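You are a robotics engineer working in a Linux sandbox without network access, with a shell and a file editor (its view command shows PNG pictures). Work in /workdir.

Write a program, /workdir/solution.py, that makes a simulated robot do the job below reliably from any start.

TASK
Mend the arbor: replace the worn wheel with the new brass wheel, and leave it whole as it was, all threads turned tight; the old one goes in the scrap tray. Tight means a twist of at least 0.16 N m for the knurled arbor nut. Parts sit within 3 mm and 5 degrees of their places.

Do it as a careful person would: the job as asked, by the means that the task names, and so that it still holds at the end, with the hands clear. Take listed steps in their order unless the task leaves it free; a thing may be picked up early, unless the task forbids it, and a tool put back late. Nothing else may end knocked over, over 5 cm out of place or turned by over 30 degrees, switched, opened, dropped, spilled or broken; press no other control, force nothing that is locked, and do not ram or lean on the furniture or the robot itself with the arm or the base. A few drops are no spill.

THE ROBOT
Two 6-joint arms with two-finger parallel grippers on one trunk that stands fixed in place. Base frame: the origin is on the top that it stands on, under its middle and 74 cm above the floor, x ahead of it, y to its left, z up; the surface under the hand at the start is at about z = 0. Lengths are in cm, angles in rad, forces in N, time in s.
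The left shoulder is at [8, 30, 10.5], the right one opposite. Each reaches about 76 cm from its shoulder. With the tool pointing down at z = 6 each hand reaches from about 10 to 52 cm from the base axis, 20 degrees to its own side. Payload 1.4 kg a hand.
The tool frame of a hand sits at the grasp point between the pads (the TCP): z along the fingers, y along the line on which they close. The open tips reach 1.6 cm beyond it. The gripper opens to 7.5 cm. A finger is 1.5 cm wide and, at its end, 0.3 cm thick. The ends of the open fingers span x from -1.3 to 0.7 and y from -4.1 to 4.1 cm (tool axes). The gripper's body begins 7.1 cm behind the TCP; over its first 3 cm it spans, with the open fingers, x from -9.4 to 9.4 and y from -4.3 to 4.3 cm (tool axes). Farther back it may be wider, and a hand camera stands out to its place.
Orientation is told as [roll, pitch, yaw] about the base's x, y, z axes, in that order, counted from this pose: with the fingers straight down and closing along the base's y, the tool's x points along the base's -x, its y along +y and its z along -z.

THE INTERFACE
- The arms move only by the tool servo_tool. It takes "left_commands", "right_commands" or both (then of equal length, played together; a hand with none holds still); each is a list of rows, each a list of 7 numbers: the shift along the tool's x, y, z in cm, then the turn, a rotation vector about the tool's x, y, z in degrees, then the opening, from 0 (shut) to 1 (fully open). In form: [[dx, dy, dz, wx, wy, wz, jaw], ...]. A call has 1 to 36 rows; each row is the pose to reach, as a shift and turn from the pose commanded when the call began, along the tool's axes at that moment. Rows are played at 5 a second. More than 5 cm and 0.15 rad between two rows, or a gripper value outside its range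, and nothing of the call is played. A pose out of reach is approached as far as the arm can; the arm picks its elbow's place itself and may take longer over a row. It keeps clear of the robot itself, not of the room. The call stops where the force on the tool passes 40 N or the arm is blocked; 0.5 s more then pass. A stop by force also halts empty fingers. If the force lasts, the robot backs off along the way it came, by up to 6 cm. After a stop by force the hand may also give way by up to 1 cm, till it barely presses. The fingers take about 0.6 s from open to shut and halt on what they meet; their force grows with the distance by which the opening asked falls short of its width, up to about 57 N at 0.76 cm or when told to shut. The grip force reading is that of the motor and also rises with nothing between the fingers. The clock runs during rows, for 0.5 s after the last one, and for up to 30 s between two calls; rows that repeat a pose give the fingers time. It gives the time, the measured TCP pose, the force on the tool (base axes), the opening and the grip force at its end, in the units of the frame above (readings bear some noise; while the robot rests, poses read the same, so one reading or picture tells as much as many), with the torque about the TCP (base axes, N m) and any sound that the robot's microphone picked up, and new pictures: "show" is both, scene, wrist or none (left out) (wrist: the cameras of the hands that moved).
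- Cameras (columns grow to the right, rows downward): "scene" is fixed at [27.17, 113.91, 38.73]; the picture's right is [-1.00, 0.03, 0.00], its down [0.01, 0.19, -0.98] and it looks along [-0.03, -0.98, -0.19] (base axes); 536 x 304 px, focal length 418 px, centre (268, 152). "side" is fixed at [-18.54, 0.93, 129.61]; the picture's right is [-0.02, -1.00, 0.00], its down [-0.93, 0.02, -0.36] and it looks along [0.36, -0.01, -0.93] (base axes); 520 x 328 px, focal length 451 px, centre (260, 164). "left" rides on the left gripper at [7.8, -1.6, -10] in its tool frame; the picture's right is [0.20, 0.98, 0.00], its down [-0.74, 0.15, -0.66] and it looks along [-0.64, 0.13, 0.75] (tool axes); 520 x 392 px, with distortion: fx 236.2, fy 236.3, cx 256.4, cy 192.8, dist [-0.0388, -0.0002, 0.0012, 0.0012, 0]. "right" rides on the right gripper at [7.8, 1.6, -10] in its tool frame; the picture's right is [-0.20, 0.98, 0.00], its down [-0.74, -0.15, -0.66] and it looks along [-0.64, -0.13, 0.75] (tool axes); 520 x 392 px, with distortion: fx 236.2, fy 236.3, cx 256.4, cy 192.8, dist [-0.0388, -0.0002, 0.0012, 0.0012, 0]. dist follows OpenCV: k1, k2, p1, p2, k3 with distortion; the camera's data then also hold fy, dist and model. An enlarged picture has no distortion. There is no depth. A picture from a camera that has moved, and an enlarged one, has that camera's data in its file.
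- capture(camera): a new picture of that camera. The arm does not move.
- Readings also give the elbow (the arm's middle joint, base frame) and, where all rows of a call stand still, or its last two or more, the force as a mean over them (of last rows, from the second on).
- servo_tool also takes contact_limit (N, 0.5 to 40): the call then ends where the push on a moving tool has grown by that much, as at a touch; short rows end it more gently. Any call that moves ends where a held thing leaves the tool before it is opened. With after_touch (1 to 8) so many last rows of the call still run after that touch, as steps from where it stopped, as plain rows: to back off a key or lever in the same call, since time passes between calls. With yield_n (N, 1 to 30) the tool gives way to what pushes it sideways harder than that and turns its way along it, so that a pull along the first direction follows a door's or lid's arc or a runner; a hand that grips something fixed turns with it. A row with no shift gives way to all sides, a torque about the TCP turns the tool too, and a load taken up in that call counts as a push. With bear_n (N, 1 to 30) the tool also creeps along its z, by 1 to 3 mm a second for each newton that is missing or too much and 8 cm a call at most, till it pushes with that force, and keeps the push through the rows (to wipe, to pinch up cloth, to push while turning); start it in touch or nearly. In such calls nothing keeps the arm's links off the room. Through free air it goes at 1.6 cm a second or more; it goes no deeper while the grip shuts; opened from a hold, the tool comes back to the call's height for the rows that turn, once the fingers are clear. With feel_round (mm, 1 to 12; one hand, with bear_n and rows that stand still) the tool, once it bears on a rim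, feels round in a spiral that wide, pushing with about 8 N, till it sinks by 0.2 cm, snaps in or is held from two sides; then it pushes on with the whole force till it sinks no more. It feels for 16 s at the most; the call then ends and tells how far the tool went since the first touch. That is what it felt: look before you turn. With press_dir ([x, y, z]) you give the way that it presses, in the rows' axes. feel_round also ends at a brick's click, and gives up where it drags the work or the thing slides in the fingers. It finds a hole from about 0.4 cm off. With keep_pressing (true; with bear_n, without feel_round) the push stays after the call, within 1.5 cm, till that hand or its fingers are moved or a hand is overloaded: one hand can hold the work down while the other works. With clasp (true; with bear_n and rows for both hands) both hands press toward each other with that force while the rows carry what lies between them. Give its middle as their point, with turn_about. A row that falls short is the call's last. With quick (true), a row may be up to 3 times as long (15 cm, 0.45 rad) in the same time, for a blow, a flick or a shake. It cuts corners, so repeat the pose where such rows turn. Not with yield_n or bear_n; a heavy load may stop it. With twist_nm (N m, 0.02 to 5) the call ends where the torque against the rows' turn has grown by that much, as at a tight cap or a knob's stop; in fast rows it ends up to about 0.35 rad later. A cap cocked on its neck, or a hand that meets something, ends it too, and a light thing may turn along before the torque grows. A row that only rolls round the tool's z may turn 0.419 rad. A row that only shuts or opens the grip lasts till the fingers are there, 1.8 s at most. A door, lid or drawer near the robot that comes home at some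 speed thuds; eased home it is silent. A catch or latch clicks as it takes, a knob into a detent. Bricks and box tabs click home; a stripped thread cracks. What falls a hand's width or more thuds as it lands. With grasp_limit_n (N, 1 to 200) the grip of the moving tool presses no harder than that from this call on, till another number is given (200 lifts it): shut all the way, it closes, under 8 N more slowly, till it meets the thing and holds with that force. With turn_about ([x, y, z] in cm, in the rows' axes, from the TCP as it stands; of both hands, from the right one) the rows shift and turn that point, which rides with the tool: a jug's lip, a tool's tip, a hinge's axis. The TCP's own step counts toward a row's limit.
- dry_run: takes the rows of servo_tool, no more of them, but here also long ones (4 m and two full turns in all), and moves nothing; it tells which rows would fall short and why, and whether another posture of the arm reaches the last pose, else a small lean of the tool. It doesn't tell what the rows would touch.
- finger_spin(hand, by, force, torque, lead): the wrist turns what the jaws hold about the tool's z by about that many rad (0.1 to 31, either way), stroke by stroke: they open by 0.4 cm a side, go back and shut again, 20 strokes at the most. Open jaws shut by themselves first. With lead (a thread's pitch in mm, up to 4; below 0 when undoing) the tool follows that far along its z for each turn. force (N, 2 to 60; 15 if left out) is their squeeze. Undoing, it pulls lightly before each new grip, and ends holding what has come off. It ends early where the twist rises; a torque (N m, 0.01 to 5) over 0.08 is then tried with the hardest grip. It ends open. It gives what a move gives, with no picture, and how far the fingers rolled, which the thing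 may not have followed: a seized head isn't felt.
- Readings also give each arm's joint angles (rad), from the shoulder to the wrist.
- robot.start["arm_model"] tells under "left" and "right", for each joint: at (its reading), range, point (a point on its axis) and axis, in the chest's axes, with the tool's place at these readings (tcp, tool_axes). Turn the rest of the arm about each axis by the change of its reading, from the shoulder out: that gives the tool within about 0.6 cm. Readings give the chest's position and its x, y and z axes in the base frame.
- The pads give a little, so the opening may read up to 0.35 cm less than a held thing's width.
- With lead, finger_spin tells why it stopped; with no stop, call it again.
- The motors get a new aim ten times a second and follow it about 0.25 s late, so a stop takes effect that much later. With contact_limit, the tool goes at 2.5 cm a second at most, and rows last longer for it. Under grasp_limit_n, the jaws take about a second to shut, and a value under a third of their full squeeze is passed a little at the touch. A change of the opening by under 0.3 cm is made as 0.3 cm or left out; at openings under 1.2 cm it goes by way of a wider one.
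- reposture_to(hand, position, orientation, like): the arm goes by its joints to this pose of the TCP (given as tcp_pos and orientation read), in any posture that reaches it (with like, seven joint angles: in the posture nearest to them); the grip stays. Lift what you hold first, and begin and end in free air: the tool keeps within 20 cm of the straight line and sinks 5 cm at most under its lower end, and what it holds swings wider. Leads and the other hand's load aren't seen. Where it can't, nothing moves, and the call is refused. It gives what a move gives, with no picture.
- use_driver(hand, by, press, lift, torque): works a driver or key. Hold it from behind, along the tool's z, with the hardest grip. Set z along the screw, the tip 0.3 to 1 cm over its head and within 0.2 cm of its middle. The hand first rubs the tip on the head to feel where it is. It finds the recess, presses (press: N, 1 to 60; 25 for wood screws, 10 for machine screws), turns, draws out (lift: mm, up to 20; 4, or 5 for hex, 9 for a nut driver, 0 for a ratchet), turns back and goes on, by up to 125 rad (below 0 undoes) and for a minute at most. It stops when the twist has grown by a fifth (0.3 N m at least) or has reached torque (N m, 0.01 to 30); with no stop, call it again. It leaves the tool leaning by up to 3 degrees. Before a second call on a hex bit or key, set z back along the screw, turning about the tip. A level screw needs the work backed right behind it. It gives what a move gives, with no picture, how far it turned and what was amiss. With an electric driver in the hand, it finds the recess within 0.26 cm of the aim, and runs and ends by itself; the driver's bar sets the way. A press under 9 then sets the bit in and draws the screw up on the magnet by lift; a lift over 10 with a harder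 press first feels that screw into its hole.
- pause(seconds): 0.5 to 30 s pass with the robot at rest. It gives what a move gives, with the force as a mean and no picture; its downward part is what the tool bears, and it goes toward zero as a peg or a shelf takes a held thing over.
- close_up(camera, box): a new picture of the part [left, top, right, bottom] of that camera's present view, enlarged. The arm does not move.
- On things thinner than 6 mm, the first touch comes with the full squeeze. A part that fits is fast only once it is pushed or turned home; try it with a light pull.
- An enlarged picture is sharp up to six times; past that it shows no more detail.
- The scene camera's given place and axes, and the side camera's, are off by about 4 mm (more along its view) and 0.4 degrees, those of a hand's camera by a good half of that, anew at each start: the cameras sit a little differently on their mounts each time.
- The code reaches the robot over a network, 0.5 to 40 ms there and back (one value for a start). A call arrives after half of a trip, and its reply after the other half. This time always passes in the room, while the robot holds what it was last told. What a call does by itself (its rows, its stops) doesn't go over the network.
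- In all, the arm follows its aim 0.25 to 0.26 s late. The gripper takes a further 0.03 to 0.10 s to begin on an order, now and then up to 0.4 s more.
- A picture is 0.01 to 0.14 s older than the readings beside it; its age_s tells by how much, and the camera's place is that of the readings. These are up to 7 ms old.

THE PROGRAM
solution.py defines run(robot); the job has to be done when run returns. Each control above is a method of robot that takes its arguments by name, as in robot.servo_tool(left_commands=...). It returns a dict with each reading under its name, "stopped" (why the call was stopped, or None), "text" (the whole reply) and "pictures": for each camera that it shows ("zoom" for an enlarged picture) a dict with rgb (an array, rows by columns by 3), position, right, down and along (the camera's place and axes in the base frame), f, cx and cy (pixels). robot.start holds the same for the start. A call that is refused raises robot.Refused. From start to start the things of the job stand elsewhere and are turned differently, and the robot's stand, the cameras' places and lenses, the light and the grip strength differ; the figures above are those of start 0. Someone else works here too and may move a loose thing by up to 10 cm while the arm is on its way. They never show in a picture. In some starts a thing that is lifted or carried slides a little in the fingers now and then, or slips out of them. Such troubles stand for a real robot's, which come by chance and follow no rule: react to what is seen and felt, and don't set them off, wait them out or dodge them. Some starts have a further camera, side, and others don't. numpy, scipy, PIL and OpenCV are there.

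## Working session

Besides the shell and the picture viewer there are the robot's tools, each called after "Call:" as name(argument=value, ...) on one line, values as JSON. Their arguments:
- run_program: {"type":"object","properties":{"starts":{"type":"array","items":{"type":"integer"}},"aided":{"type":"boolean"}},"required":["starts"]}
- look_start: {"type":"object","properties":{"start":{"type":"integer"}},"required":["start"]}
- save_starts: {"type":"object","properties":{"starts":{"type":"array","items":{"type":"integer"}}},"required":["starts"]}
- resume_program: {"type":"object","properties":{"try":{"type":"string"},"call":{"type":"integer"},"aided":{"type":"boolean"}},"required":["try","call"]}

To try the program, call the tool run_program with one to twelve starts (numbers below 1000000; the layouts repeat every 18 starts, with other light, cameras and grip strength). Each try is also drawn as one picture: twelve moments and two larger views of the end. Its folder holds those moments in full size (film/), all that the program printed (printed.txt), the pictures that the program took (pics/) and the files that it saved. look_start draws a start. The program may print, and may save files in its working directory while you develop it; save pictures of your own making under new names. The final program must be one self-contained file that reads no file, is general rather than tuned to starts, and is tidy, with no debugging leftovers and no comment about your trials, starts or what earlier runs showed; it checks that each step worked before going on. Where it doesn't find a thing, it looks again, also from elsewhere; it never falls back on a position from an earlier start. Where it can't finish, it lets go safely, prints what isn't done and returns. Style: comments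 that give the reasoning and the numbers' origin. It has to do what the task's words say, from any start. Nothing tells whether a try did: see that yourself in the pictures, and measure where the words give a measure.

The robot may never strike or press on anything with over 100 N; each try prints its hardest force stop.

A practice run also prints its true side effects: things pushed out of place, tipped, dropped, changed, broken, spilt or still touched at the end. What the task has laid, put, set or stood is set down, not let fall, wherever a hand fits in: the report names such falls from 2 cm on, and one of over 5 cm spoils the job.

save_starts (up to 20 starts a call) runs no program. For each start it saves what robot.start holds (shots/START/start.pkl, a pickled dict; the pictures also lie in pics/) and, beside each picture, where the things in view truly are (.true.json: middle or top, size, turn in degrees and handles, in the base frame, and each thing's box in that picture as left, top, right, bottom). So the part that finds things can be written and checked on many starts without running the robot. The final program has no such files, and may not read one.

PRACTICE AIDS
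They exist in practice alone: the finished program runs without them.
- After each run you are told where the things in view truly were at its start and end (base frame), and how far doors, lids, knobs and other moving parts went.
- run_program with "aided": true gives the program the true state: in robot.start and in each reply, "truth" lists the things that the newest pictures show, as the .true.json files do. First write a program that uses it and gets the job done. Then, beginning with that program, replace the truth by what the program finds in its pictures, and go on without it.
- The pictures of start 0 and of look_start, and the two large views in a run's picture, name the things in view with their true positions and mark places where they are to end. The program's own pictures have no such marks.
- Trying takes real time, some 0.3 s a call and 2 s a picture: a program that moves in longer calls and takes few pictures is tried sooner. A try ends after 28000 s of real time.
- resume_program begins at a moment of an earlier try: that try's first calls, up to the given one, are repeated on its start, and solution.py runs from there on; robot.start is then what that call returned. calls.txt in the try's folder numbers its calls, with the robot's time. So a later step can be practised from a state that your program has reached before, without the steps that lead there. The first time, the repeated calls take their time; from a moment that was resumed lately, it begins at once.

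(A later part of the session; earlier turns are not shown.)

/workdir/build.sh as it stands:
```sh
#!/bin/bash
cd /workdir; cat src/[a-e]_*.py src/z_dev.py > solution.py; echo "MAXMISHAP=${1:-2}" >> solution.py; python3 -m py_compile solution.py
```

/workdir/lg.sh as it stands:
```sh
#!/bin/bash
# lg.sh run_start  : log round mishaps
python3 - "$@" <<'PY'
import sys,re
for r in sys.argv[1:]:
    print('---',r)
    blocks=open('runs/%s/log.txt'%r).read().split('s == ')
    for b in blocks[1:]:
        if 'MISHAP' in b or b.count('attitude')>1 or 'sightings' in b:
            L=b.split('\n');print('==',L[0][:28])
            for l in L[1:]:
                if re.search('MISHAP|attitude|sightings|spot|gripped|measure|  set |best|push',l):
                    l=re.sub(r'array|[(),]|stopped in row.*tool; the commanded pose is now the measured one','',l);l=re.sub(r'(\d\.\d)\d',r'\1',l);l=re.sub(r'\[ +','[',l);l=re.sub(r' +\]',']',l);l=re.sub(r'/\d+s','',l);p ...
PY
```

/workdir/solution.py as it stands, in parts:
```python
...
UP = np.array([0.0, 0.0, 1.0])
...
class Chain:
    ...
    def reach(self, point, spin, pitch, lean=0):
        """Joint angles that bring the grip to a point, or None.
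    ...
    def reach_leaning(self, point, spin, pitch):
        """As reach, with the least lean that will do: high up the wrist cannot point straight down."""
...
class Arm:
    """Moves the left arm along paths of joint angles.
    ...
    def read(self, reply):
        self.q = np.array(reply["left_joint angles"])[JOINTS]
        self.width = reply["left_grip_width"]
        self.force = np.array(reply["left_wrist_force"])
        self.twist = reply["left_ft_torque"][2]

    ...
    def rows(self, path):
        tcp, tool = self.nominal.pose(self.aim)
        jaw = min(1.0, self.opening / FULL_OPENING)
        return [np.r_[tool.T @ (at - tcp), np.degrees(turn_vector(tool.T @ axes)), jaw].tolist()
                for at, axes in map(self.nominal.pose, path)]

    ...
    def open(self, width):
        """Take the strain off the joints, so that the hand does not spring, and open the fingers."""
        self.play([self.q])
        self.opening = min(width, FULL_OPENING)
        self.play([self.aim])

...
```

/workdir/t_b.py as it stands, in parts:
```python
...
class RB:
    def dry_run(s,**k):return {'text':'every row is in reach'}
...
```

Call:
run_program(starts=[22,23,24,26,28,29,31,32,33,35,45,39], aided=true)

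```text
start 22: the program ran to its end; ended at 904 s after 478 calls; force stops 0; side effects: none; picture: runs/024_start22/film.png
truly, at the start (base frame, cm): arbor flange middle [31.5, 10.0, 5.5], turned -90.0 degrees; steel wire wheel middle [31.5, 10.0, 6.5], turned -90.0 degrees; arbor spacer middle [31.5, 10.0, 7.7], turned -90.0 degrees; brass wheel middle [24.6, 17.9, 0.6], turned -31.0 degrees; arbor spacer middle [31.5, 10.0, 10.1], turned -90.0 degrees; stripping disc middle [31.5, 10.0, 11.4], turned -90.0 degrees; arbor flange middle [31.5, 10.0, 12.5], turned -90.0 degrees; knurled arbor nut middle [31.5, 10.0, 13.8], turned -90.0 degrees; worn wheel middle [31.5, 10.0, 8.9], turned -90.0 degrees; scrap top [20.7, -6.7, 0.4], turned -59.0 degrees; pedal body middle [40.5, 35.5, 3.9], turned -90.0 degrees; pedal dust cap middle [32.5, 33.2, 1.1], turned -90.0 degrees; knurled axle nut middle [32.5, 39.5, 0.6], turned -90.0 degrees; pedal reflector middle [26.0, 50.6, 3.7], turned -90.0 degrees; arbor leaflet middle [51.8, 2.6, 13.3], turned -107.0 degrees; pedal reflector middle [26.0, 54.2, 3.7], turned -90.0 degrees
truly, at the end (base frame, cm): arbor flange middle [31.5, 10.0, 5.5], turned -90.0 degrees; steel wire wheel middle [31.5, 10.0, 6.5], turned -90.0 degrees; arbor spacer middle [31.5, 10.0, 7.7], turned -90.0 degrees; brass wheel middle [31.5, 10.0, 8.9], turned -23.0 degrees; arbor spacer middle [31.5, 10.0, 10.1], turned -43.0 degrees; stripping disc middle [31.5, 10.0, 11.4], turned -102.0 degrees; arbor flange middle [31.5, 10.0, 12.5], turned -87.0 degrees; knurled arbor nut middle [31.5, 10.0, 13.8], turned 30.0 degrees; worn wheel middle [20.8, -6.3, 1.0], turned -180.0 degrees; scrap top [20.7, -6.7, 0.4],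 turned -59.0 degrees; pedal dust cap middle [32.5, 33.2, 1.1], turned -90.0 degrees; pedal body middle [40.5, 35.5, 3.9], turned -90.0 degrees; small green bearing middle [26.0, 39.5, 1.7], turned -90.0 degrees; knurled axle nut middle [32.5, 39.5, 0.6], turned -90.0 degrees; pedal reflector middle [26.0, 54.2, 3.7], turned -90.0 degrees; scrap tray middle [20.7, -6.7, 1.4], turned -59.0 degrees
The arbor is mended and the worn wheel is in the scrap tray.

start 23: the program ran to its end; ended at 1009 s after 547 calls; force stops 0; side effects: none; picture: runs/024_start23/film.png
truly, at the start (base frame, cm): steel wire wheel middle [31.5, 5.0, 6.5], turned -90.0 degrees; arbor spacer middle [31.5, 5.0, 7.7], turned -90.0 degrees; brass wheel middle [30.8, 18.0, 0.6], turned -129.0 degrees; stripping disc middle [31.5, 5.0, 11.4], turned -90.0 degrees; arbor flange middle [31.5, 5.0, 12.5], turned -90.0 degrees; knurled arbor nut middle [31.5, 5.0, 13.8], turned -90.0 degrees; worn wheel middle [31.5, 5.0, 8.9], turned -90.0 degrees; pedal body middle [40.5, 30.5, 3.9], turned -90.0 degrees; pedal dust cap middle [32.5, 28.2, 1.1], turned -90.0 degrees; knurled axle nut middle [32.5, 34.5, 0.6], turned -90.0 degrees; scrap tray middle [32.4, -15.1, 1.4], turned -116.0 degrees; pedal reflector middle [26.0, 45.6, 3.7], turned -90.0 degrees; pedal reflector middle [26.0, 49.2, 3.7], turned -90.0 degrees; pedal parts board middle [26.0, 51.0, 1.2], turned -90.0 degrees; pedal reflector middle [26.0, 52.8, 3.7], turned -90.0 degrees; arbor leaflet middle [59.3, 6.2, 13.3], turned -98.0 degrees
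truly, at the end (base frame, cm): steel wire wheel middle [31.5, 5.0, 6.5], turned -90.0 degrees; arbor spacer middle [31.5, 5.0, 7.7], turned -90.0 degrees; brass wheel middle [31.5, 5.0, 8.9], turned -175.0 degrees; stripping disc middle [31.5, 5.0, 11.4], turned -91.0 degrees; arbor flange middle [31.5, 5.0, 12.5], turned -89.0 degrees; knurled arbor nut middle [31.5, 5.0, 13.8], turned 84.0 degrees; worn wheel middle [32.0, -14.8, 1.0], turned -87.0 degrees; scrap top [32.4, -15.1, 0.4], turned -116.0 degrees; pedal dust cap middle [32.5, 28.2, 1.1], turned -90.0 degrees; pedal body middle [40.5, 30.5, 3.9], turned -90.0 degrees; scrap tray middle [32.4, -15.1, 1.4], turned -116.0 degrees; knurled axle nut middle [32.5, 34.5, 0.6], turned -90.0 degrees; pedal reflector middle [26.0, 45.6, 3.7], turned -90.0 degrees; pedal reflector middle [26.0, 49.2, 3.7], turned -90.0 degrees; pedal reflector middle [26.0, 52.8, 3.7], turned -90.0 degrees; pedal parts board middle [26.0, 51.0, 1.2], turned -90.0 degrees
Mishap: stopped in row 4 (left hand): the held thing left the tool; the commanded pose is now the measured one
The arbor is mended and the worn wheel is in the scrap tray.

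start 24: the program ran to its end; ended at 913 s after 497 calls; force stops 0; side effects: none; picture: runs/024_start24/film.png
truly, at the start (base frame, cm): arbor flange middle [31.5, 5.0, 5.5], turned -90.0 degrees; steel wire wheel middle [31.5, 5.0, 6.5], turned -90.0 degrees; arbor spacer middle [31.5, 5.0, 7.7], turned -90.0 degrees; brass wheel middle [21.3, 13.3, 0.6], turned 124.0 degrees; arbor spacer middle [31.5, 5.0, 10.1], turned -90.0 degrees; stripping disc middle [31.5, 5.0, 11.4], turned -90.0 degrees; arbor flange middle [31.5, 5.0, 12.5], turned -90.0 degrees; knurled arbor nut middle [31.5, 5.0, 13.8], turned -90.0 degrees; worn wheel middle [31.5, 5.0, 8.9], turned -90.0 degrees; scrap top [33.5, -16.2, 0.4], turned -90.0 degrees; pedal body middle [40.5, 30.5, 3.9], turned -90.0 degrees; pedal dust cap middle [32.5, 28.2, 1.1], turned -90.0 degrees; knurled axle nut middle [32.5, 34.5, 0.6], turned -90.0 degrees; small green bearing middle [26.0, 34.5, 1.7], turned -90.0 degrees; scrap tray middle [33.5, -16.2, 1.4], turned -90.0 degrees; large red bearing middle [26.0, 40.0, 1.7], turned -90.0 degrees
truly, at the end (base frame, cm): arbor flange middle [31.5, 5.0, 5.5], turned -90.0 degrees; steel wire wheel middle [31.5, 5.0, 6.5], turned -90.0 degrees; arbor spacer middle [31.5, 5.0, 7.7], turned -90.0 degrees; brass wheel middle [31.5, 5.0, 8.9], turned 123.0 degrees; arbor spacer middle [31.5, 5.0, 10.1], turned -89.0 degrees; stripping disc middle [31.5, 5.0, 11.4], turned -86.0 degrees; arbor flange middle [31.5, 5.0, 12.5], turned -106.0 degrees; knurled arbor nut middle [31.5, 5.0, 13.8], turned 32.0 degrees; worn wheel middle [33.6, -16.0, 1.0], turned -74.0 degrees; scrap top [33.5, -16.2, 0.4], turned -90.0 degrees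; scrap tray middle [33.5, -16.2, 1.4], turned -90.0 degrees; pedal body middle [40.5, 30.5, 3.9], turned -90.0 degrees; pedal dust cap middle [32.5, 28.2, 1.1], turned -90.0 degrees; small green bearing middle [26.0, 34.5, 1.7], turned -90.0 degrees; knurled axle nut middle [32.5, 34.5, 0.6], turned -90.0 degrees; large red bearing middle [26.0, 40.0, 1.7], turned -90.0 degrees
The arbor is mended and the worn wheel is in the scrap tray.

start 26: the program ran to its end; ended at 925 s after 493 calls; force stops 0; side effects: none; picture: runs/024_start26/film.png
truly, at the start (base frame, cm): steel wire wheel middle [31.5, 5.0, 6.5], turned -90.0 degrees; brass wheel middle [14.6, 3.8, 0.6], turned 102.0 degrees; stripping disc middle [31.5, 5.0, 11.4], turned -90.0 degrees; arbor flange middle [31.5, 5.0, 12.5], turned -90.0 degrees; knurled arbor nut middle [31.5, 5.0, 13.8], turned -90.0 degrees; worn wheel middle [31.5, 5.0, 8.9], turned -90.0 degrees; scrap top [22.7, -11.5, 0.4], turned -57.0 degrees; pedal body middle [40.5, 30.5, 3.9], turned -90.0 degrees; pedal dust cap middle [32.5, 28.2, 1.1], turned -90.0 degrees; knurled axle nut middle [32.5, 34.5, 0.6], turned -90.0 degrees; small green bearing middle [26.0, 34.5, 1.7], turned -90.0 degrees; large red bearing middle [26.0, 40.0, 1.7], turned -90.0 degrees; pedal reflector middle [26.0, 45.6, 3.7], turned -90.0 degrees; pedal reflector middle [26.0, 49.2, 3.7], turned -90.0 degrees; scrap tray middle [22.7, -11.5, 1.4], turned -57.0 degrees; pedal parts board middle [26.0, 51.0, 1.2], turned -90.0 degrees
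truly, at the end (base frame, cm): steel wire wheel middle [31.5, 5.0, 6.5], turned -90.0 degrees; brass wheel middle [31.5, 5.0, 8.9], turned 132.0 degrees; stripping disc middle [31.5, 5.0, 11.4], turned -90.0 degrees; arbor flange middle [31.5, 5.0, 12.5], turned -88.0 degrees; knurled arbor nut middle [31.5, 5.0, 13.8], turned 13.0 degrees; worn wheel middle [22.5, -10.8, 1.0], turned -143.0 degrees; scrap top [22.7, -11.5, 0.4], turned -57.0 degrees; pedal dust cap middle [32.5, 28.2, 1.1], turned -90.0 degrees; pedal body middle [40.5, 30.5, 3.9], turned -90.0 degrees; small green bearing middle [26.0, 34.5, 1.7], turned -90.0 degrees; knurled axle nut middle [32.5, 34.5, 0.6], turned -90.0 degrees; large red bearing middle [26.0, 40.0, 1.7], turned -90.0 degrees; pedal reflector middle [26.0, 45.6, 3.7], turned -90.0 degrees; pedal reflector middle [26.0, 49.2, 3.7], turned -90.0 degrees; scrap tray middle [22.7, -11.5, 1.4], turned -57.0 degrees; pedal reflector middle [26.0, 52.8, 3.7], turned -90.0 degrees
The arbor is mended and the worn wheel is in the scrap tray.

start 28: the program ran to its end; ended at 916 s after 482 calls; force stops 0; side effects: none; picture: runs/024_start28/film.png
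truly, at the start (base frame, cm): steel wire wheel middle [31.5, 10.0, 6.5], turned -90.0 degrees; brass wheel middle [39.4, 19.4, 0.6], turned 93.0 degrees; stripping disc middle [31.5, 10.0, 11.4], turned -90.0 degrees; arbor flange middle [31.5, 10.0, 12.5], turned -90.0 degrees; knurled arbor nut middle [31.5, 10.0, 13.8], turned -90.0 degrees; worn wheel middle [31.5, 10.0, 8.9], turned -90.0 degrees; scrap top [31.2, -6.3, 0.4], turned -118.0 degrees; pedal body middle [40.5, 35.5, 3.9], turned -90.0 degrees; pedal dust cap middle [32.5, 33.2, 1.1], turned -90.0 degrees; knurled axle nut middle [32.5, 39.5, 0.6], turned -90.0 degrees; small green bearing middle [26.0, 39.5, 1.7], turned -90.0 degrees; large red bearing middle [26.0, 45.0, 1.7], turned -90.0 degrees; pedal reflector middle [26.0, 50.6, 3.7], turned -90.0 degrees; scrap tray middle [31.2, -6.3, 1.4], turned -118.0 degrees; arbor leaflet middle [58.8, 7.3, 13.3], turned -101.0 degrees; pedal reflector middle [26.0, 54.2, 3.7], turned -90.0 degrees
truly, at the end (base frame, cm): steel wire wheel middle [31.5, 10.0, 6.5], turned -90.0 degrees; brass wheel middle [31.5, 10.0, 8.9], turned 57.0 degrees; stripping disc middle [31.5, 10.0, 11.4], turned -87.0 degrees; arbor flange middle [31.5, 10.0, 12.5], turned -76.0 degrees; knurled arbor nut middle [31.5, 10.0, 13.8], turned 33.0 degrees; worn wheel middle [30.8, -6.0, 1.0], turned -61.0 degrees; scrap top [31.2, -6.3, 0.4], turned -118.0 degrees; pedal dust cap middle [32.5, 33.2, 1.1], turned -90.0 degrees; pedal body middle [40.5, 35.5, 3.9], turned -90.0 degrees; small green bearing middle [26.0, 39.5, 1.7], turned -90.0 degrees; knurled axle nut middle [32.5, 39.5, 0.6], turned -90.0 degrees; large red bearing middle [26.0, 45.0, 1.7], turned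 -90.0 degrees; pedal reflector middle [26.0, 50.6, 3.7], turned -90.0 degrees; scrap tray middle [31.2, -6.3, 1.4], turned -118.0 degrees; pedal reflector middle [26.0, 54.2, 3.7], turned -90.0 degrees; pedal reflector middle [26.0, 57.8, 3.7], turned -90.0 degrees
The arbor is mended and the worn wheel is in the scrap tray.

start 29: the program ran to its end; ended at 1072 s after 616 calls; force stops 0; side effects: pd cap was pushed out of place; picture: runs/024_start29/film.png
truly, at the start (base frame, cm): arbor flange middle [31.5, 10.0, 5.5], turned -90.0 degrees; steel wire wheel middle [31.5, 10.0, 6.5], turned -90.0 degrees; arbor spacer middle [31.5, 10.0, 7.7], turned -90.0 degrees; brass wheel middle [40.0, 1.1, 0.6], turned -4.0 degrees; arbor spacer middle [31.5, 10.0, 10.1], turned -90.0 degrees; stripping disc middle [31.5, 10.0, 11.4], turned -90.0 degrees; arbor flange middle [31.5, 10.0, 12.5], turned -90.0 degrees; knurled arbor nut middle [31.5, 10.0, 13.8], turned -90.0 degrees; worn wheel middle [31.5, 10.0, 8.9], turned -90.0 degrees; scrap top [21.1, -7.2, 0.4], turned -66.0 degrees; pedal body middle [40.5, 35.5, 3.9], turned -90.0 degrees; pedal dust cap middle [32.5, 33.2, 1.1], turned -90.0 degrees; knurled axle nut middle [32.5, 39.5, 0.6], turned -90.0 degrees; small green bearing middle [26.0, 39.5, 1.7], turned -90.0 degrees; large red bearing middle [26.0, 45.0, 1.7], turned -90.0 degrees; scrap tray middle [21.1, -7.2, 1.4], turned -66.0 degrees
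truly, at the end (base frame, cm): 
Mishap: stopped in row 12 (left hand): the held thing left the tool; the commanded pose is now the measured one
Stopped, as the nut was not found where the hand can take it. Not done: screw on and tighten the nut, check on the worn wheel

start 31: the program ran to its end; ended at 650 s after 372 calls; force stops 0; side effects: none; picture: runs/024_start31/film.png
truly, at the start (base frame, cm): arbor flange middle [26.5, 5.0, 5.5], turned -90.0 degrees; steel wire wheel middle [26.5, 5.0, 6.5], turned -90.0 degrees; arbor spacer middle [26.5, 5.0, 7.7], turned -90.0 degrees; brass wheel middle [17.4, 13.6, 0.6], turned 24.0 degrees; stripping disc middle [26.5, 5.0, 11.4], turned -90.0 degrees; arbor flange middle [26.5, 5.0, 12.5], turned -90.0 degrees; knurled arbor nut middle [26.5, 5.0, 13.8], turned -90.0 degrees; worn wheel middle [26.5, 5.0, 8.9], turned -90.0 degrees; scrap top [23.5, -8.2, 0.4], turned -99.0 degrees; pedal body middle [35.5, 30.5, 3.9], turned -90.0 degrees; pedal dust cap middle [27.5, 28.2, 1.1], turned -90.0 degrees; knurled axle nut middle [27.5, 34.5, 0.6], turned -90.0 degrees; small green bearing middle [21.0, 34.5, 1.7], turned -90.0 degrees; large red bearing middle [21.0, 40.0, 1.7], turned -90.0 degrees; pedal reflector middle [21.0, 45.6, 3.7], turned -90.0 degrees; pedal leaflet middle [57.4, 51.0, 13.3], turned -90.0 degrees
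truly, at the end (base frame, cm): arbor flange middle [26.5, 5.0, 5.5], turned -90.0 degrees; steel wire wheel middle [26.5, 5.0, 6.5], turned -90.0 degrees; arbor spacer middle [26.5, 5.0, 7.7], turned -90.0 degrees; brass wheel middle [26.5, 5.0, 8.9], turned 12.0 degrees; arbor spacer middle [6.7, 3.2, 0.6], turned -147.0 degrees; stripping disc middle [25.7, 16.7, 0.7], turned -14.0 degrees; arbor flange middle [34.8, 12.6, 0.5], turned -101.0 degrees; knurled arbor nut middle [15.5, 4.9, 0.9], turned 22.0 degrees; worn wheel middle [23.3, -7.7, 1.0], turned -89.0 degrees; scrap top [23.5, -8.2, 0.4], turned -99.0 degrees; pedal body middle [35.5, 30.5, 3.9], turned -90.0 degrees; pedal dust cap middle [27.5, 28.2, 1.1], turned -90.0 degrees; knurled axle nut middle [27.5, 34.5, 0.6], turned -90.0 degrees; small green bearing middle [21.0, 34.5, 1.7], turned -90.0 degrees; large red bearing middle [21.0, 40.0, 1.7], turned -90.0 degrees; pedal reflector middle [21.0, 45.6, 3.7], turned -90.0 degrees
Stopped, as the spacer was not found where the hand can take it. Not done: put on the spacer, put on the stripping disc, put on the flange, screw on and tighten the nut, check on the worn wheel

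start 32: the program ran to its end; ended at 960 s after 532 calls; force stops 0; side effects: none; picture: runs/024_start32/film.png
truly, at the start (base frame, cm): arbor flange middle [26.5, 5.0, 5.5], turned -90.0 degrees; steel wire wheel middle [26.5, 5.0, 6.5], turned -90.0 degrees; arbor spacer middle [26.5, 5.0, 7.7], turned -90.0 degrees; brass wheel middle [31.8, 17.3, 0.6], turned -120.0 degrees; arbor spacer middle [26.5, 5.0, 10.1], turned -90.0 degrees; stripping disc middle [26.5, 5.0, 11.4], turned -90.0 degrees; arbor flange middle [26.5, 5.0, 12.5], turned -90.0 degrees; knurled arbor nut middle [26.5, 5.0, 13.8], turned -90.0 degrees; worn wheel middle [26.5, 5.0, 8.9], turned -90.0 degrees; scrap top [30.2, -9.6, 0.4], turned -107.0 degrees; pedal body middle [35.5, 30.5, 3.9], turned -90.0 degrees; pedal dust cap middle [27.5, 28.2, 1.1], turned -90.0 degrees; large red bearing middle [21.0, 40.0, 1.7], turned -90.0 degrees; scrap tray middle [30.2, -9.6, 1.4], turned -107.0 degrees; arbor leaflet middle [51.3, -6.8, 13.3], turned -89.0 degrees; pedal reflector middle [21.0, 45.6, 3.7], turned -90.0 degrees
truly, at the end (base frame, cm): arbor flange middle [26.5, 5.0, 5.5], turned -90.0 degrees; steel wire wheel middle [26.5, 5.0, 6.5], turned -90.0 degrees; arbor spacer middle [26.5, 5.0, 7.7], turned -90.0 degrees; brass wheel middle [26.5, 5.0, 8.9], turned -147.0 degrees; arbor spacer middle [26.5, 5.0, 10.1], turned -94.0 degrees; stripping disc middle [26.5, 5.0, 11.4], turned -23.0 degrees; arbor flange middle [26.5, 5.0, 12.5], turned -94.0 degrees; knurled arbor nut middle [26.5, 5.0, 13.8], turned 30.0 degrees; worn wheel middle [29.7, -9.3, 1.0], turned -38.0 degrees; scrap top [30.2, -9.6, 0.4], turned -107.0 degrees; pedal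 body middle [35.5, 30.5, 3.9], turned -90.0 degrees; pedal dust cap middle [27.5, 28.2, 1.1], turned -90.0 degrees; scrap tray middle [30.2, -9.6, 1.4], turned -107.0 degrees; arbor leaflet middle [51.3, -6.8, 13.3], turned -89.0 degrees; pedal reflector middle [21.0, 49.2, 3.7], turned -90.0 degrees; pedal reflector middle [21.0, 52.8, 3.7], turned -90.0 degrees
The arbor is mended and the worn wheel is in the scrap tray.

start 33: the program ran to its end; ended at 928 s after 494 calls; force stops 0; side effects: none; picture: runs/024_start33/film.png
truly, at the start (base frame, cm): arbor flange middle [31.5, 10.0, 5.5], turned -90.0 degrees; steel wire wheel middle [31.5, 10.0, 6.5], turned -90.0 degrees; arbor spacer middle [31.5, 10.0, 7.7], turned -90.0 degrees; brass wheel middle [22.8, 22.5, 0.6], turned -6.0 degrees; stripping disc middle [31.5, 10.0, 11.4], turned -90.0 degrees; arbor flange middle [31.5, 10.0, 12.5], turned -90.0 degrees; knurled arbor nut middle [31.5, 10.0, 13.8], turned -90.0 degrees; worn wheel middle [31.5, 10.0, 8.9], turned -90.0 degrees; scrap top [32.0, -5.2, 0.4], turned -106.0 degrees; pedal body middle [40.5, 35.5, 3.9], turned -90.0 degrees; pedal dust cap middle [32.5, 33.2, 1.1], turned -90.0 degrees; knurled axle nut middle [32.5, 39.5, 0.6], turned -90.0 degrees; small green bearing middle [26.0, 39.5, 1.7], turned -90.0 degrees; large red bearing middle [26.0, 45.0, 1.7], turned -90.0 degrees; pedal reflector middle [26.0, 50.6, 3.7], turned -90.0 degrees; scrap tray middle [32.0, -5.2, 1.4], turned -106.0 degrees
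truly, at the end (base frame, cm): arbor flange middle [31.5, 10.0, 5.5], turned -90.0 degrees; steel wire wheel middle [31.5, 10.0, 6.5], turned -90.0 degrees; arbor spacer middle [31.5, 10.0, 7.7], turned -90.0 degrees; brass wheel middle [31.5, 10.0, 8.9], turned 16.0 degrees; stripping disc middle [31.5, 10.0, 11.4], turned -59.0 degrees; arbor flange middle [31.5, 10.0, 12.5], turned -72.0 degrees; knurled arbor nut middle [31.5, 10.0, 13.8], turned 11.0 degrees; worn wheel middle [31.3, -5.0, 1.0], turned -76.0 degrees; scrap top [32.0, -5.2, 0.4], turned -106.0 degrees; pedal dust cap middle [32.5, 33.2, 1.1], turned -90.0 degrees; pedal body middle [40.5, 35.5, 3.9], turned -90.0 degrees; small green bearing middle [26.0, 39.5, 1.7], turned -90.0 degrees; knurled axle nut middle [32.5, 39.5, 0.6], turned -90.0 degrees; large red bearing middle [26.0, 45.0, 1.7], turned -90.0 degrees; pedal reflector middle [26.0, 50.6, 3.7], turned -90.0 degrees; scrap tray middle [32.0, -5.2, 1.4], turned -106.0 degrees
The arbor is mended and the worn wheel is in the scrap tray.

start 35: the program ran to its end; ended at 910 s after 488 calls; force stops 0; side effects: none; picture: runs/024_start35/film.png
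truly, at the start (base frame, cm): steel wire wheel middle [31.5, 10.0, 6.5], turned -90.0 degrees; arbor spacer middle [31.5, 10.0, 7.7], turned -90.0 degrees; brass wheel middle [37.1, 1.1, 0.6], turned -127.0 degrees; stripping disc middle [31.5, 10.0, 11.4], turned -90.0 degrees; arbor flange middle [31.5, 10.0, 12.5], turned -90.0 degrees; knurled arbor nut middle [31.5, 10.0, 13.8], turned -90.0 degrees; worn wheel middle [31.5, 10.0, 8.9], turned -90.0 degrees; scrap top [22.3, -9.8, 0.4], turned -90.0 degrees; pedal body middle [40.5, 35.5, 3.9], turned -90.0 degrees; pedal dust cap middle [32.5, 33.2, 1.1], turned -90.0 degrees; knurled axle nut middle [32.5, 39.5, 0.6], turned -90.0 degrees; small green bearing middle [26.0, 39.5, 1.7], turned -90.0 degrees; large red bearing middle [26.0, 45.0, 1.7], turned -90.0 degrees; pedal reflector middle [26.0, 50.6, 3.7], turned -90.0 degrees; scrap tray middle [22.3, -9.8, 1.4], turned -90.0 degrees; arbor leaflet middle [59.0, -4.4, 13.3], turned -81.0 degrees
truly, at the end (base frame, cm): steel wire wheel middle [31.5, 10.0, 6.5], turned -90.0 degrees; arbor spacer middle [31.5, 10.0, 7.7], turned -90.0 degrees; brass wheel middle [31.5, 10.0, 8.9], turned -152.0 degrees; stripping disc middle [31.5, 10.0, 11.4], turned -85.0 degrees; arbor flange middle [31.5, 10.0, 12.5], turned -89.0 degrees; knurled arbor nut middle [31.5, 10.0, 13.8], turned 36.0 degrees; worn wheel middle [22.4, -9.3, 1.0], turned -180.0 degrees; scrap top [22.3, -9.8, 0.4], turned -90.0 degrees; pedal dust cap middle [32.5, 33.2, 1.1], turned -90.0 degrees; pedal body middle [40.5, 35.5, 3.9], turned -90.0 degrees; small green bearing middle [26.0, 39.5, 1.7], turned -90.0 degrees; knurled axle nut middle [32.5, 39.5, 0.6], turned -90.0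 degrees; large red bearing middle [26.0, 45.0, 1.7], turned -90.0 degrees; pedal reflector middle [26.0, 50.6, 3.7], turned -90.0 degrees; scrap tray middle [22.3, -9.8, 1.4], turned -90.0 degrees; arbor leaflet middle [59.0, -4.4, 13.3], turned -81.0 degrees
The arbor is mended and the worn wheel is in the scrap tray.

start 45: the program ran to its end; ended at 975 s after 540 calls; force stops 0; side effects: none; picture: runs/024_start45/film.png
truly, at the start (base frame, cm): steel wire wheel middle [26.5, 5.0, 6.5], turned -90.0 degrees; brass wheel middle [16.2, 14.4, 0.6], turned 110.0 degrees; stripping disc middle [26.5, 5.0, 11.4], turned -90.0 degrees; arbor flange middle [26.5, 5.0, 12.5], turned -90.0 degrees; knurled arbor nut middle [26.5, 5.0, 13.8], turned -90.0 degrees; worn wheel middle [26.5, 5.0, 8.9], turned -90.0 degrees; scrap top [18.0, -8.3, 0.4], turned -73.0 degrees; pedal body middle [35.5, 30.5, 3.9], turned -90.0 degrees; pedal dust cap middle [27.5, 28.2, 1.1], turned -90.0 degrees; knurled axle nut middle [27.5, 34.5, 0.6], turned -90.0 degrees; small green bearing middle [21.0, 34.5, 1.7], turned -90.0 degrees; large red bearing middle [21.0, 40.0, 1.7], turned -90.0 degrees; pedal reflector middle [21.0, 45.6, 3.7], turned -90.0 degrees; pedal leaflet middle [57.4, 51.0, 13.3], turned -90.0 degrees; pedal reflector middle [21.0, 49.2, 3.7], turned -90.0 degrees; arbor leaflet middle [47.5, -1.2, 13.3], turned -76.0 degrees
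truly, at the end (base frame, cm): steel wire wheel middle [26.5, 5.0, 6.5], turned -90.0 degrees; brass wheel middle [26.5, 5.0, 8.9], turned 161.0 degrees; stripping disc middle [26.5, 5.0, 11.4], turned -89.0 degrees; arbor flange middle [26.5, 5.0, 12.5], turned -91.0 degrees; knurled arbor nut middle [26.5, 5.0, 13.8], turned 28.0 degrees; worn wheel middle [17.8, -7.7, 1.0], turned -157.0 degrees; scrap top [18.0, -8.3, 0.4], turned -73.0 degrees; pedal body middle [35.5, 30.5, 3.9], turned -90.0 degrees; pedal dust cap middle [27.5, 28.2, 1.1], turned -90.0 degrees; knurled axle nut middle [27.5, 34.5, 0.6], turned -90.0 degrees; small green bearing middle [21.0, 34.5, 1.7], turned -90.0 degrees; large red bearing middle [21.0, 40.0, 1.7], turned -90.0 degrees; pedal reflector middle [21.0, 45.6, 3.7], turned -90.0 degrees; pedal reflector middle [21.0, 49.2, 3.7], turned -90.0 degrees; arbor leaflet middle [47.5, -1.2, 13.3], turned -76.0 degrees; pedal reflector middle [21.0, 52.8, 3.7], turned -90.0 degrees
The arbor is mended and the worn wheel is in the scrap tray.

start 39: the program ran to its end; ended at 1033 s after 589 calls; force stops 0; side effects: none; picture: runs/024_start39/film.png
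truly, at the start (base frame, cm): steel wire wheel middle [31.5, 5.0, 6.5], turned -90.0 degrees; arbor spacer middle [31.5, 5.0, 7.7], turned -90.0 degrees; brass wheel middle [10.9, 1.5, 0.6], turned 103.0 degrees; stripping disc middle [31.5, 5.0, 11.4], turned -90.0 degrees; arbor flange middle [31.5, 5.0, 12.5], turned -90.0 degrees; knurled arbor nut middle [31.5, 5.0, 13.8], turned -90.0 degrees; worn wheel middle [31.5, 5.0, 8.9], turned -90.0 degrees; scrap top [35.1, -16.5, 0.4], turned -67.0 degrees; pedal body middle [40.5, 30.5, 3.9], turned -90.0 degrees; pedal dust cap middle [32.5, 28.2, 1.1], turned -90.0 degrees; knurled axle nut middle [32.5, 34.5, 0.6], turned -90.0 degrees; small green bearing middle [26.0, 34.5, 1.7], turned -90.0 degrees; scrap tray middle [35.1, -16.5, 1.4], turned -67.0 degrees; large red bearing middle [26.0, 40.0, 1.7], turned -90.0 degrees; pedal reflector middle [26.0, 45.6, 3.7], turned -90.0 degrees; pedal reflector middle [26.0, 49.2, 3.7], turned -90.0 degrees
truly, at the end (base frame, cm): steel wire wheel middle [31.5, 5.0, 6.5], turned -90.0 degrees; arbor spacer middle [31.5, 5.0, 7.7], turned -90.0 degrees; brass wheel middle [31.5, 5.0, 8.9], turned -161.0 degrees; stripping disc middle [31.5, 5.0, 11.4], turned -88.0 degrees; arbor flange middle [31.5, 5.0, 12.5], turned -85.0 degrees; knurled arbor nut middle [31.5, 5.0, 13.8], turned -30.0 degrees; worn wheel middle [35.2, -16.4, 1.0], turned -119.0 degrees; scrap top [35.1, -16.5, 0.4], turned -67.0 degrees; scrap tray middle [35.1, -16.5, 1.4], turned -67.0 degrees; small green bearing middle [26.0, 34.5, 1.7], turned -90.0 degrees; pedal dust cap middle [32.5, 28.2, 1.1], turned -90.0 degrees; pedal body middle [40.5, 30.5, 3.9], turned -90.0 degrees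; knurled axle nut middle [32.5, 34.5, 0.6], turned -90.0 degrees; large red bearing middle [26.0, 40.0, 1.7], turned -90.0 degrees; pedal reflector middle [26.0, 45.6, 3.7], turned -90.0 degrees; pedal reflector middle [26.0, 49.2, 3.7], turned -90.0 degrees
The arbor is mended and the worn wheel is in the scrap tray.
```

```bash
cd /workdir && ./lg.sh 024_start29 024_start31 024_start23; grep -A2 MISHAP runs/024_start2[39]/log.txt | cut -c1-260; grep -h "in tray" runs/024*/log.txt | sed 's/array//g' | cut -c1-90 | awk '{print $NF}' | tr '\n' ' '
```

```text
--- 024_start29
== screw on and tighten nut 
389 attitude [30.5 20.5 0.] 15 12 0.2
394 measure nut [30.5 20.5 0.] T[29.7 21. 0.0] y75 t0
394 best 1.2 [30.2 20.7 0.5] [0. 0. 1.] 1.0 [30.2 20.6 1.2] [-0. -0. -1.]
396 measure nut [30.0 20.6 0.] T[29.7 21. 0.0] y75 t0
396 best 1.4 [30.0 20.6 0.7] [0. 0. 1.] 1.1 [30.0 20.6 1.3] [-0. -0. -1.]
401 gripped [0.0 -0.0 0.0] [-0.7 0.4 -0.2] 3.0 12.0
403 MISHAP nut [29.5 20.9 17.2] T[29.4 21.2 1.6] y74 t1
440 sightings nut [[36.7 36.5 0.]] new [[37.2 36.5 0.] [32.7 37. 0.] [58. 44.2 0.]]
441 attitude [36.7 36.5 0.] 0 42 31.1
446 measure nut [36.7 36.5 0.] T[29.4 21.2 1.6] y74 t1
448 measure nut [37.3 36.5 -0.] T[29.4 21.2 1.6] y74 t1
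449 attitude [37.9 36.8 -0.4] -15 42 144.6
455 measure nut [37.9 36.8 -0.4] T[29.4 21.2 1.6] y74 t1
455 best 1.2 [37.9 36.5 0.9] [-0. -0. -1.] 1.1 [37.8 36.6 1.3] [0.3 -0.0 0.9] 0.9 [37.2 36.7 1.2] [0.3 -0.2 -0.9]
457 measure nut [37.9 36.5 -0.4] T[29.4 21.2 1.6] y74 t1
459 measure nut [35.7 36.5 0.] T[29.4 21.2 1.6] y74 t1
460 attitude [37.2 36.5 0.] 0 42 33.6
466 measure nut [37.2 36.5 0.] T[29.4 21.2 1.6] y74 t1
468 measure nut [36.7 36.3 0.3] T[29.4 21.2 1.6] y74 t1
469 attitude [38.0 36.8 -0.4] -15 42 147.5
475 measure nut [38.0 36.8 -0.4] T[29.4 21.2 1.6] y74 t1
476 attitude [37.3 36.6 -0.] 0 42 36.3
482 measure nut [37.3 36.6 -0.] T[29.4 21.2 1.6] y74 t1
482 best 1.1 [37.8 36.8 0.8] [-0. -0. -1.] 0.8 [37.3 36.4 1.4] [0.5 -0.8 -0.0]
483 attitude [37.8 36.8 -0.4] -15 42 143.7
489 measure nut [37.8 36.8 -0.4] T[29.4 21.2 1.6] y74 t1
490 attitude [37.4 36.5 -0.] -15 42 37.2
496 measure nut [37.4 36.5 -0.] T[29.4 21.2 1.6] y74 t1
498 measure nut [36.7 36.5 0.3] T[29.4 21.2 1.6] y74 t1
500 measure nut [35.7 36.7 0.] T[29.4 21.2 1.6] y74 t1
501 attitude [32.7 37. 0.] -105 12 8.6
507 measure nut [32.7 37. 0.] T[29.4 21.2 1.6] y74 t1
509 measure nut [37. 37. 0.] T[29.4 21.2 1.6] y74 t1
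510 attitude [37.3 36.4 -0.4] -15 42 133.7
516 measure nut [37.3 36.4 -0.4] T[29.4 21.2 1.6] y74 t1
517 attitude [36.5 36.4 0.0] -15 0 176.6
523 measure nut [36.5 36.4 0.0] T[29.4 21.2 1.6] y74 t1
523 best 1.1 [37.4 36.8 0.5] [-0. -0. -1.] 0.9 [37.0 36.7 1.0] [0.4 0.0 -0.8] 0.9 [37.0 36.6 1.1] [0.2 0.4 -0.8]
524 attitude [37.3 36.7 -0.4] -15 42 136.0
530 measure nut [37.3 36.7 -0.4] T[29.4 21.2 1.6] y74 t1
531 attitude [37.2 36.7 -0.] -15 42 38.0
537 measure nut [37.2 36.7 -0.] T[29.4 21.2 1.6] y74 t1
539 measure nut [37.2 36.7 -0.] T[29.4 21.2 1.6] y74 t1
540 attitude [58. 44.2 0.] 45 42 69.7
546 measure nut [58. 44.2 0.] T[29.4 21.2 1.6] y74 t1
576 sightings nut [[36.7 36.2 0.]] new -10
577 attitude [36.7 36.2 0.] 0 42 36.5
582 measure nut [36.7 36.2 0.] T[29.4 21.2 1.6] y74 t1
582 best 1.0 [36.3 35.7 1.4] [0.2 0.3 0.9] 1.0 [37.5 36.6 0.6] [0. 0. 1.]
583 attitude [36.4 35.8 0.5] 0 26 56.6
589 measure nut [36.4 35.8 0.5] T[29.4 21.2 1.6] y74 t1
590 attitude [37.1 36.7 0.] 0 42 35.0
596 measure nut [37.1 36.7 0.] T[29.4 21.2 1.6] y74 t1
597 attitude [37.8 36.6 0.4] -15 42 59.2
603 measure nut [37.8 36.6 0.4] T[29.4 21.2 1.6] y74 t1
604 attitude [37.3 36.6 -0.] -15 42 37.2
610 measure nut [37.3 36.6 -0.] T[29.4 21.2 1.6] y74 t1
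612 measure nut [37.3 36.6 -0.] T[29.4 21.2 1.6] y74 t1
614 measure nut [35.7 36.7 0.] T[29.4 21.2 1.6] y74 t1
--- 024_start31
== put on spacer 
282 attitude [15.5 -2. 0.] -30 12 0.3
287 measure spacer [15.5 -2. 0.] T[15.8 -0.9 0.] y-142 t0
289 measure spacer [15.4 -1.4 0.] T[7.2 2.9 0.] y-147 t0
291 measure spacer [6.5 3. 0.] T[6.7 3.2 0.] y-147 t0
291 attitude None
320 sightings spacer [[6.2 3. 0.] [10.5 57.2 0.] [-10. -25.2 0.] [-9.2 64.7 0.] [46.7 60.2 0.] [22.2 -13.2 0.] [-4.5 63. 0.] [36.5 40. 0.] [-6. -17.7 
320 attitude None
321 attitude [10.5 57.2 0.] -105 12 32.6
326 measure spacer [10.5 57.2 0.] 
327 attitude None
327 attitude None
327 attitude None
342 attitude None
371 sightings spacer [[6.2 3. 0.] [-10. -13. 0.] [30.7 63.7 0.] [-0.2 21. 0.] [7. 61.5 0.] [12.5 58.2 0.] [-3. 20.5 0.] [13. 62.2 0.] [27.5 18.7 0.] [
371 attitude None
371 attitude None
371 attitude None
--- 024_start23
== take off nut {'brass wheel':
135 attitude [21.5 10. 0.] -60 12 4.2
140 MISHAP nut [21.2 10.3 6.4] T[22.4 10.4 0.0] y-31 t0
178 sightings nut [[21.2 10.5 0.]] new [[21.5 10. 0.] [-1.7 -18.7 0.] [11.7 -3.7 0.] [14.2 2. 0.] [58.2 42. 0.]]
179 attitude [21.2 10.5 0.] -90 12 6.5
184 measure nut [21.2 10.5 0.] T[22.4 10.4 0.0] y-31 t0
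184 best 1.3 [21.0 10.0 0.6] [0. 0. 1.] 1.0 [21.1 10.1 1.3] [-0. -0. -1.]
186 measure nut [21.1 10.1 -0.] T[22.4 10.4 0.0] y-31 t0
186 best 1.3 [21.1 10.1 0.7] [0. 0. 1.] 0.9 [21.2 10.2 1.5] [-0. -0. -1.]
190 gripped [-0.0 0.0 -0.1] [3.6 -2. 1.] 3.0 12.0
192 attitude [24.5 -5. 0.] 30 12.0 6.2
199 set nut [-0.1 0.5 -0.0] [1. -3.3 7.8] T[25.6 -4.3 0.0] y79 t1
runs/024_start23/log.txt:140/306s MISHAP nut stopped in row 4 (left hand): the held thing left the tool; the commanded pose is now the measured one [21.22 10.32  6.4 ] T[22.4  10.4   0.05] y-31 t0
runs/024_start23/log.txt-142/309s   now nutT[22.4  10.4   0.05] y-31 t0 flanT[31.5   5.   12.05] y-90 t0 striT[31.5   5.   10.75] y-90 t0 spacT[31.5  5.   9.5] y-90 t0 wornT[31.5  5.   8.3] y-90 t0 brasT[30.8 18.   0. ] y-129 t0
runs/024_start23/log.txt-142/309s ['attempt', 'park', 'lay_down', 'set_down', 'line', 'glide', '_play2', 'play']
--
runs/024_start29/log.txt:403/699s MISHAP nut stopped in row 12 (left hand): the held thing left the tool; the commanded pose is now the measured one [29.53 20.91 17.22] T[29.4  21.2   1.65] y74 t1
runs/024_start29/log.txt-405/702s   now nutT[29.4  21.2   1.65] y74 t1 flanT[31.5  10.   12.05] y74 t0 striT[31.5  10.   10.75] y-88 t0 spacT[31.5 10.   9.5] y-92 t0 wornT[21.  -6.9  0.4] y-165 t0 brasT[31.5 10.   8.3] y-33 t0
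runs/024_start29/log.txt-405/702s ['attempt', 'fasten', 'bring_to_shaft', 'thread_on', 'fly', 'line', 'glide', '_play2', 'play']
1.0)] 1.0)] 1.0)] 1.0)] 1.0)] 1.0)] 1.0)] 1.0)] 1.0)] 1.0)] 1.0)] 1.0)] 1.0)] 1.0)] 1.0)] 1.0)] 1.0)] 1.0)] 0.99806625)] 1.0)] 1.0)] 1.0)] 
```

View /workdir/runs/024_start29/film.png

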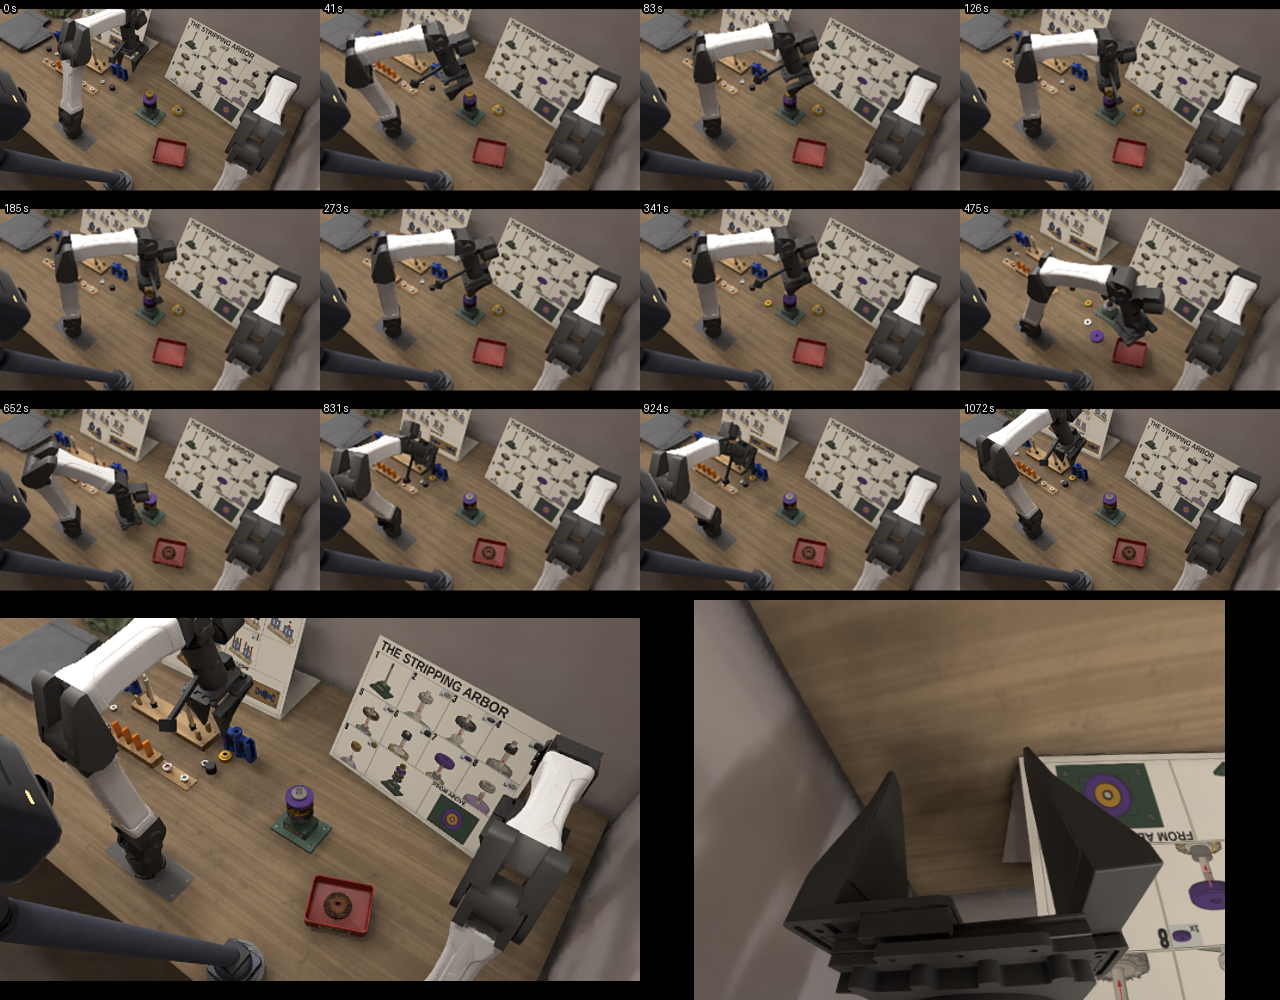

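```bash
cd /workdir && python3 - <<'E'
import glob,re,numpy as np
n=0
for r in sorted(glob.glob('runs/0[12][1-9]_*')):
    if r[5:8] not in('017','019','021','022','023','024'):continue
    try:t=open(r+'/log.txt').read()
    except:continue
    n+=1;last={}
    for l in t.split('\n'):
        if 'MISHAP' in l:last={}
        m=re.search(r'(set|measure) (\D+) \[.*T\[(.*?)\]',l)
        if m:
            p=np.array(m.group(3).split(),float)
            if m.group(2) in last and np.linalg.norm(p-last[m.group(2)])>1:print(r,l.split()[0],m.group(2),last[m.group(2)],p,round(np.linalg.norm(p-last[m.group(2)]),1))
            last[m.group(2)]=p
print(n)
E
cat > src/x4.py <<'E'
def run(robot):
    arm=Arm(robot);ch=arm.chain;arm.open(4.3);why={}
    for ang in (25,60,-10):
      for pitch in (-30,0,12,26,42,55):
        out=[]
        for spin in range(-105,106,15):
            best='  -'
            for d in (11,9.5,8.5,7.5,6.5):
                p=np.r_[d*np.cos(np.radians(ang)),d*np.sin(np.radians(ang)),.85]
                path=[ch.reach_leaning(p+16*UP,spin,pitch),ch.reach(p+4*UP,spin,pitch),ch.reach(p-.5*UP,spin,pitch)]
                if any(q is None for q in path):
                    best=best+'j' ;break
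                t=robot.dry_run(left_commands=arm.rows(path))['text']
                if 'every row is in reach' not in t: why[__import__('re').sub(r'[\d.]+','#',t)]=t;break
                best='%4.1f'%d
            out.append('%5s'%best)
        print(ang,'%3d'%pitch,*out)
    for t in list(why.values())[:4]:print(t[:500])
E
./build.sh; cat src/x4.py >> solution.py
```

```text
runs/021_start14 308/534s stripping disc [10.6  -5.9   0.05] [15.9  -5.7   0.05] 5.3
runs/022_start0 234/453s nut [29.   -1.1   0.55] [20.7  -5.2   0.65] 9.3
runs/022_start0 563/920s nut [20.7  -5.2   0.65] [14.6  -6.2   0.85] 6.2
runs/022_start0 573/934s nut [14.6  -6.2   0.85] [14.7  -8.1   0.05] 2.1
runs/022_start0 598/967s nut [14.7  -8.1   0.05] [14.5  -5.7   0.65] 2.5
runs/022_start16 218/415s nut [19.2   9.5   0.05] [25.4  17.3   0.05] 10.0
runs/022_start16 346/610s spacer [21.8  0.8  0.5] [16.3 12.2  0.4] 12.7
runs/022_start3 214/394s nut [16.8  -6.7   0.05] [21.5   0.5   0.85] 8.6
runs/022_start3 559/896s nut [21.5   0.5   0.85] [27.3  19.6   0.85] 20.0
runs/022_start3 569/910s nut [27.3  19.6   0.85] [29.   18.6   0.05] 2.1
runs/022_start3 592/948s nut [29.   18.6   0.05] [27.3  19.6   0.95] 2.2
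runs/022_start3 602/962s nut [27.3  19.6   0.95] [28.8  18.    0.05] 2.4
runs/022_start3 731/1144s nut [35.3  15.7   0.05] [21.7   0.    0.05] 20.8
runs/023_start18 319/564s stripping disc [17.5  12.2   0.05] [20.9  17.4   0.05] 6.2
runs/023_start21 304/536s brass wheel [10.9  1.5  0. ] [31.2 19.9  0. ] 27.4
runs/023_start27 328/598s stripping disc [27.9  47.3   2.65] [26.4  47.4   0.05] 3.0
runs/023_start27 440/763s stripping disc [26.4  47.4   0.05] [18.2  16.3   0.05] 32.2
runs/024_start23 199/396s nut [22.4  10.4   0.05] [25.6  -4.3   0.05] 15.0
runs/024_start31 289/530s spacer [15.8 -0.9  0. ] [7.2 2.9 0. ] 9.4
runs/024_start33 320/571s stripping disc [19.6   8.    0.05] [20.   15.9   0.05] 7.9
runs/024_start33 322/571s stripping disc [20.   15.9   0.05] [20.1  17.8   0.05] 1.9
runs/024_start39 311/554s brass wheel [10.9  1.5  0. ] [26.9 22.8  0. ] 26.6
47
```

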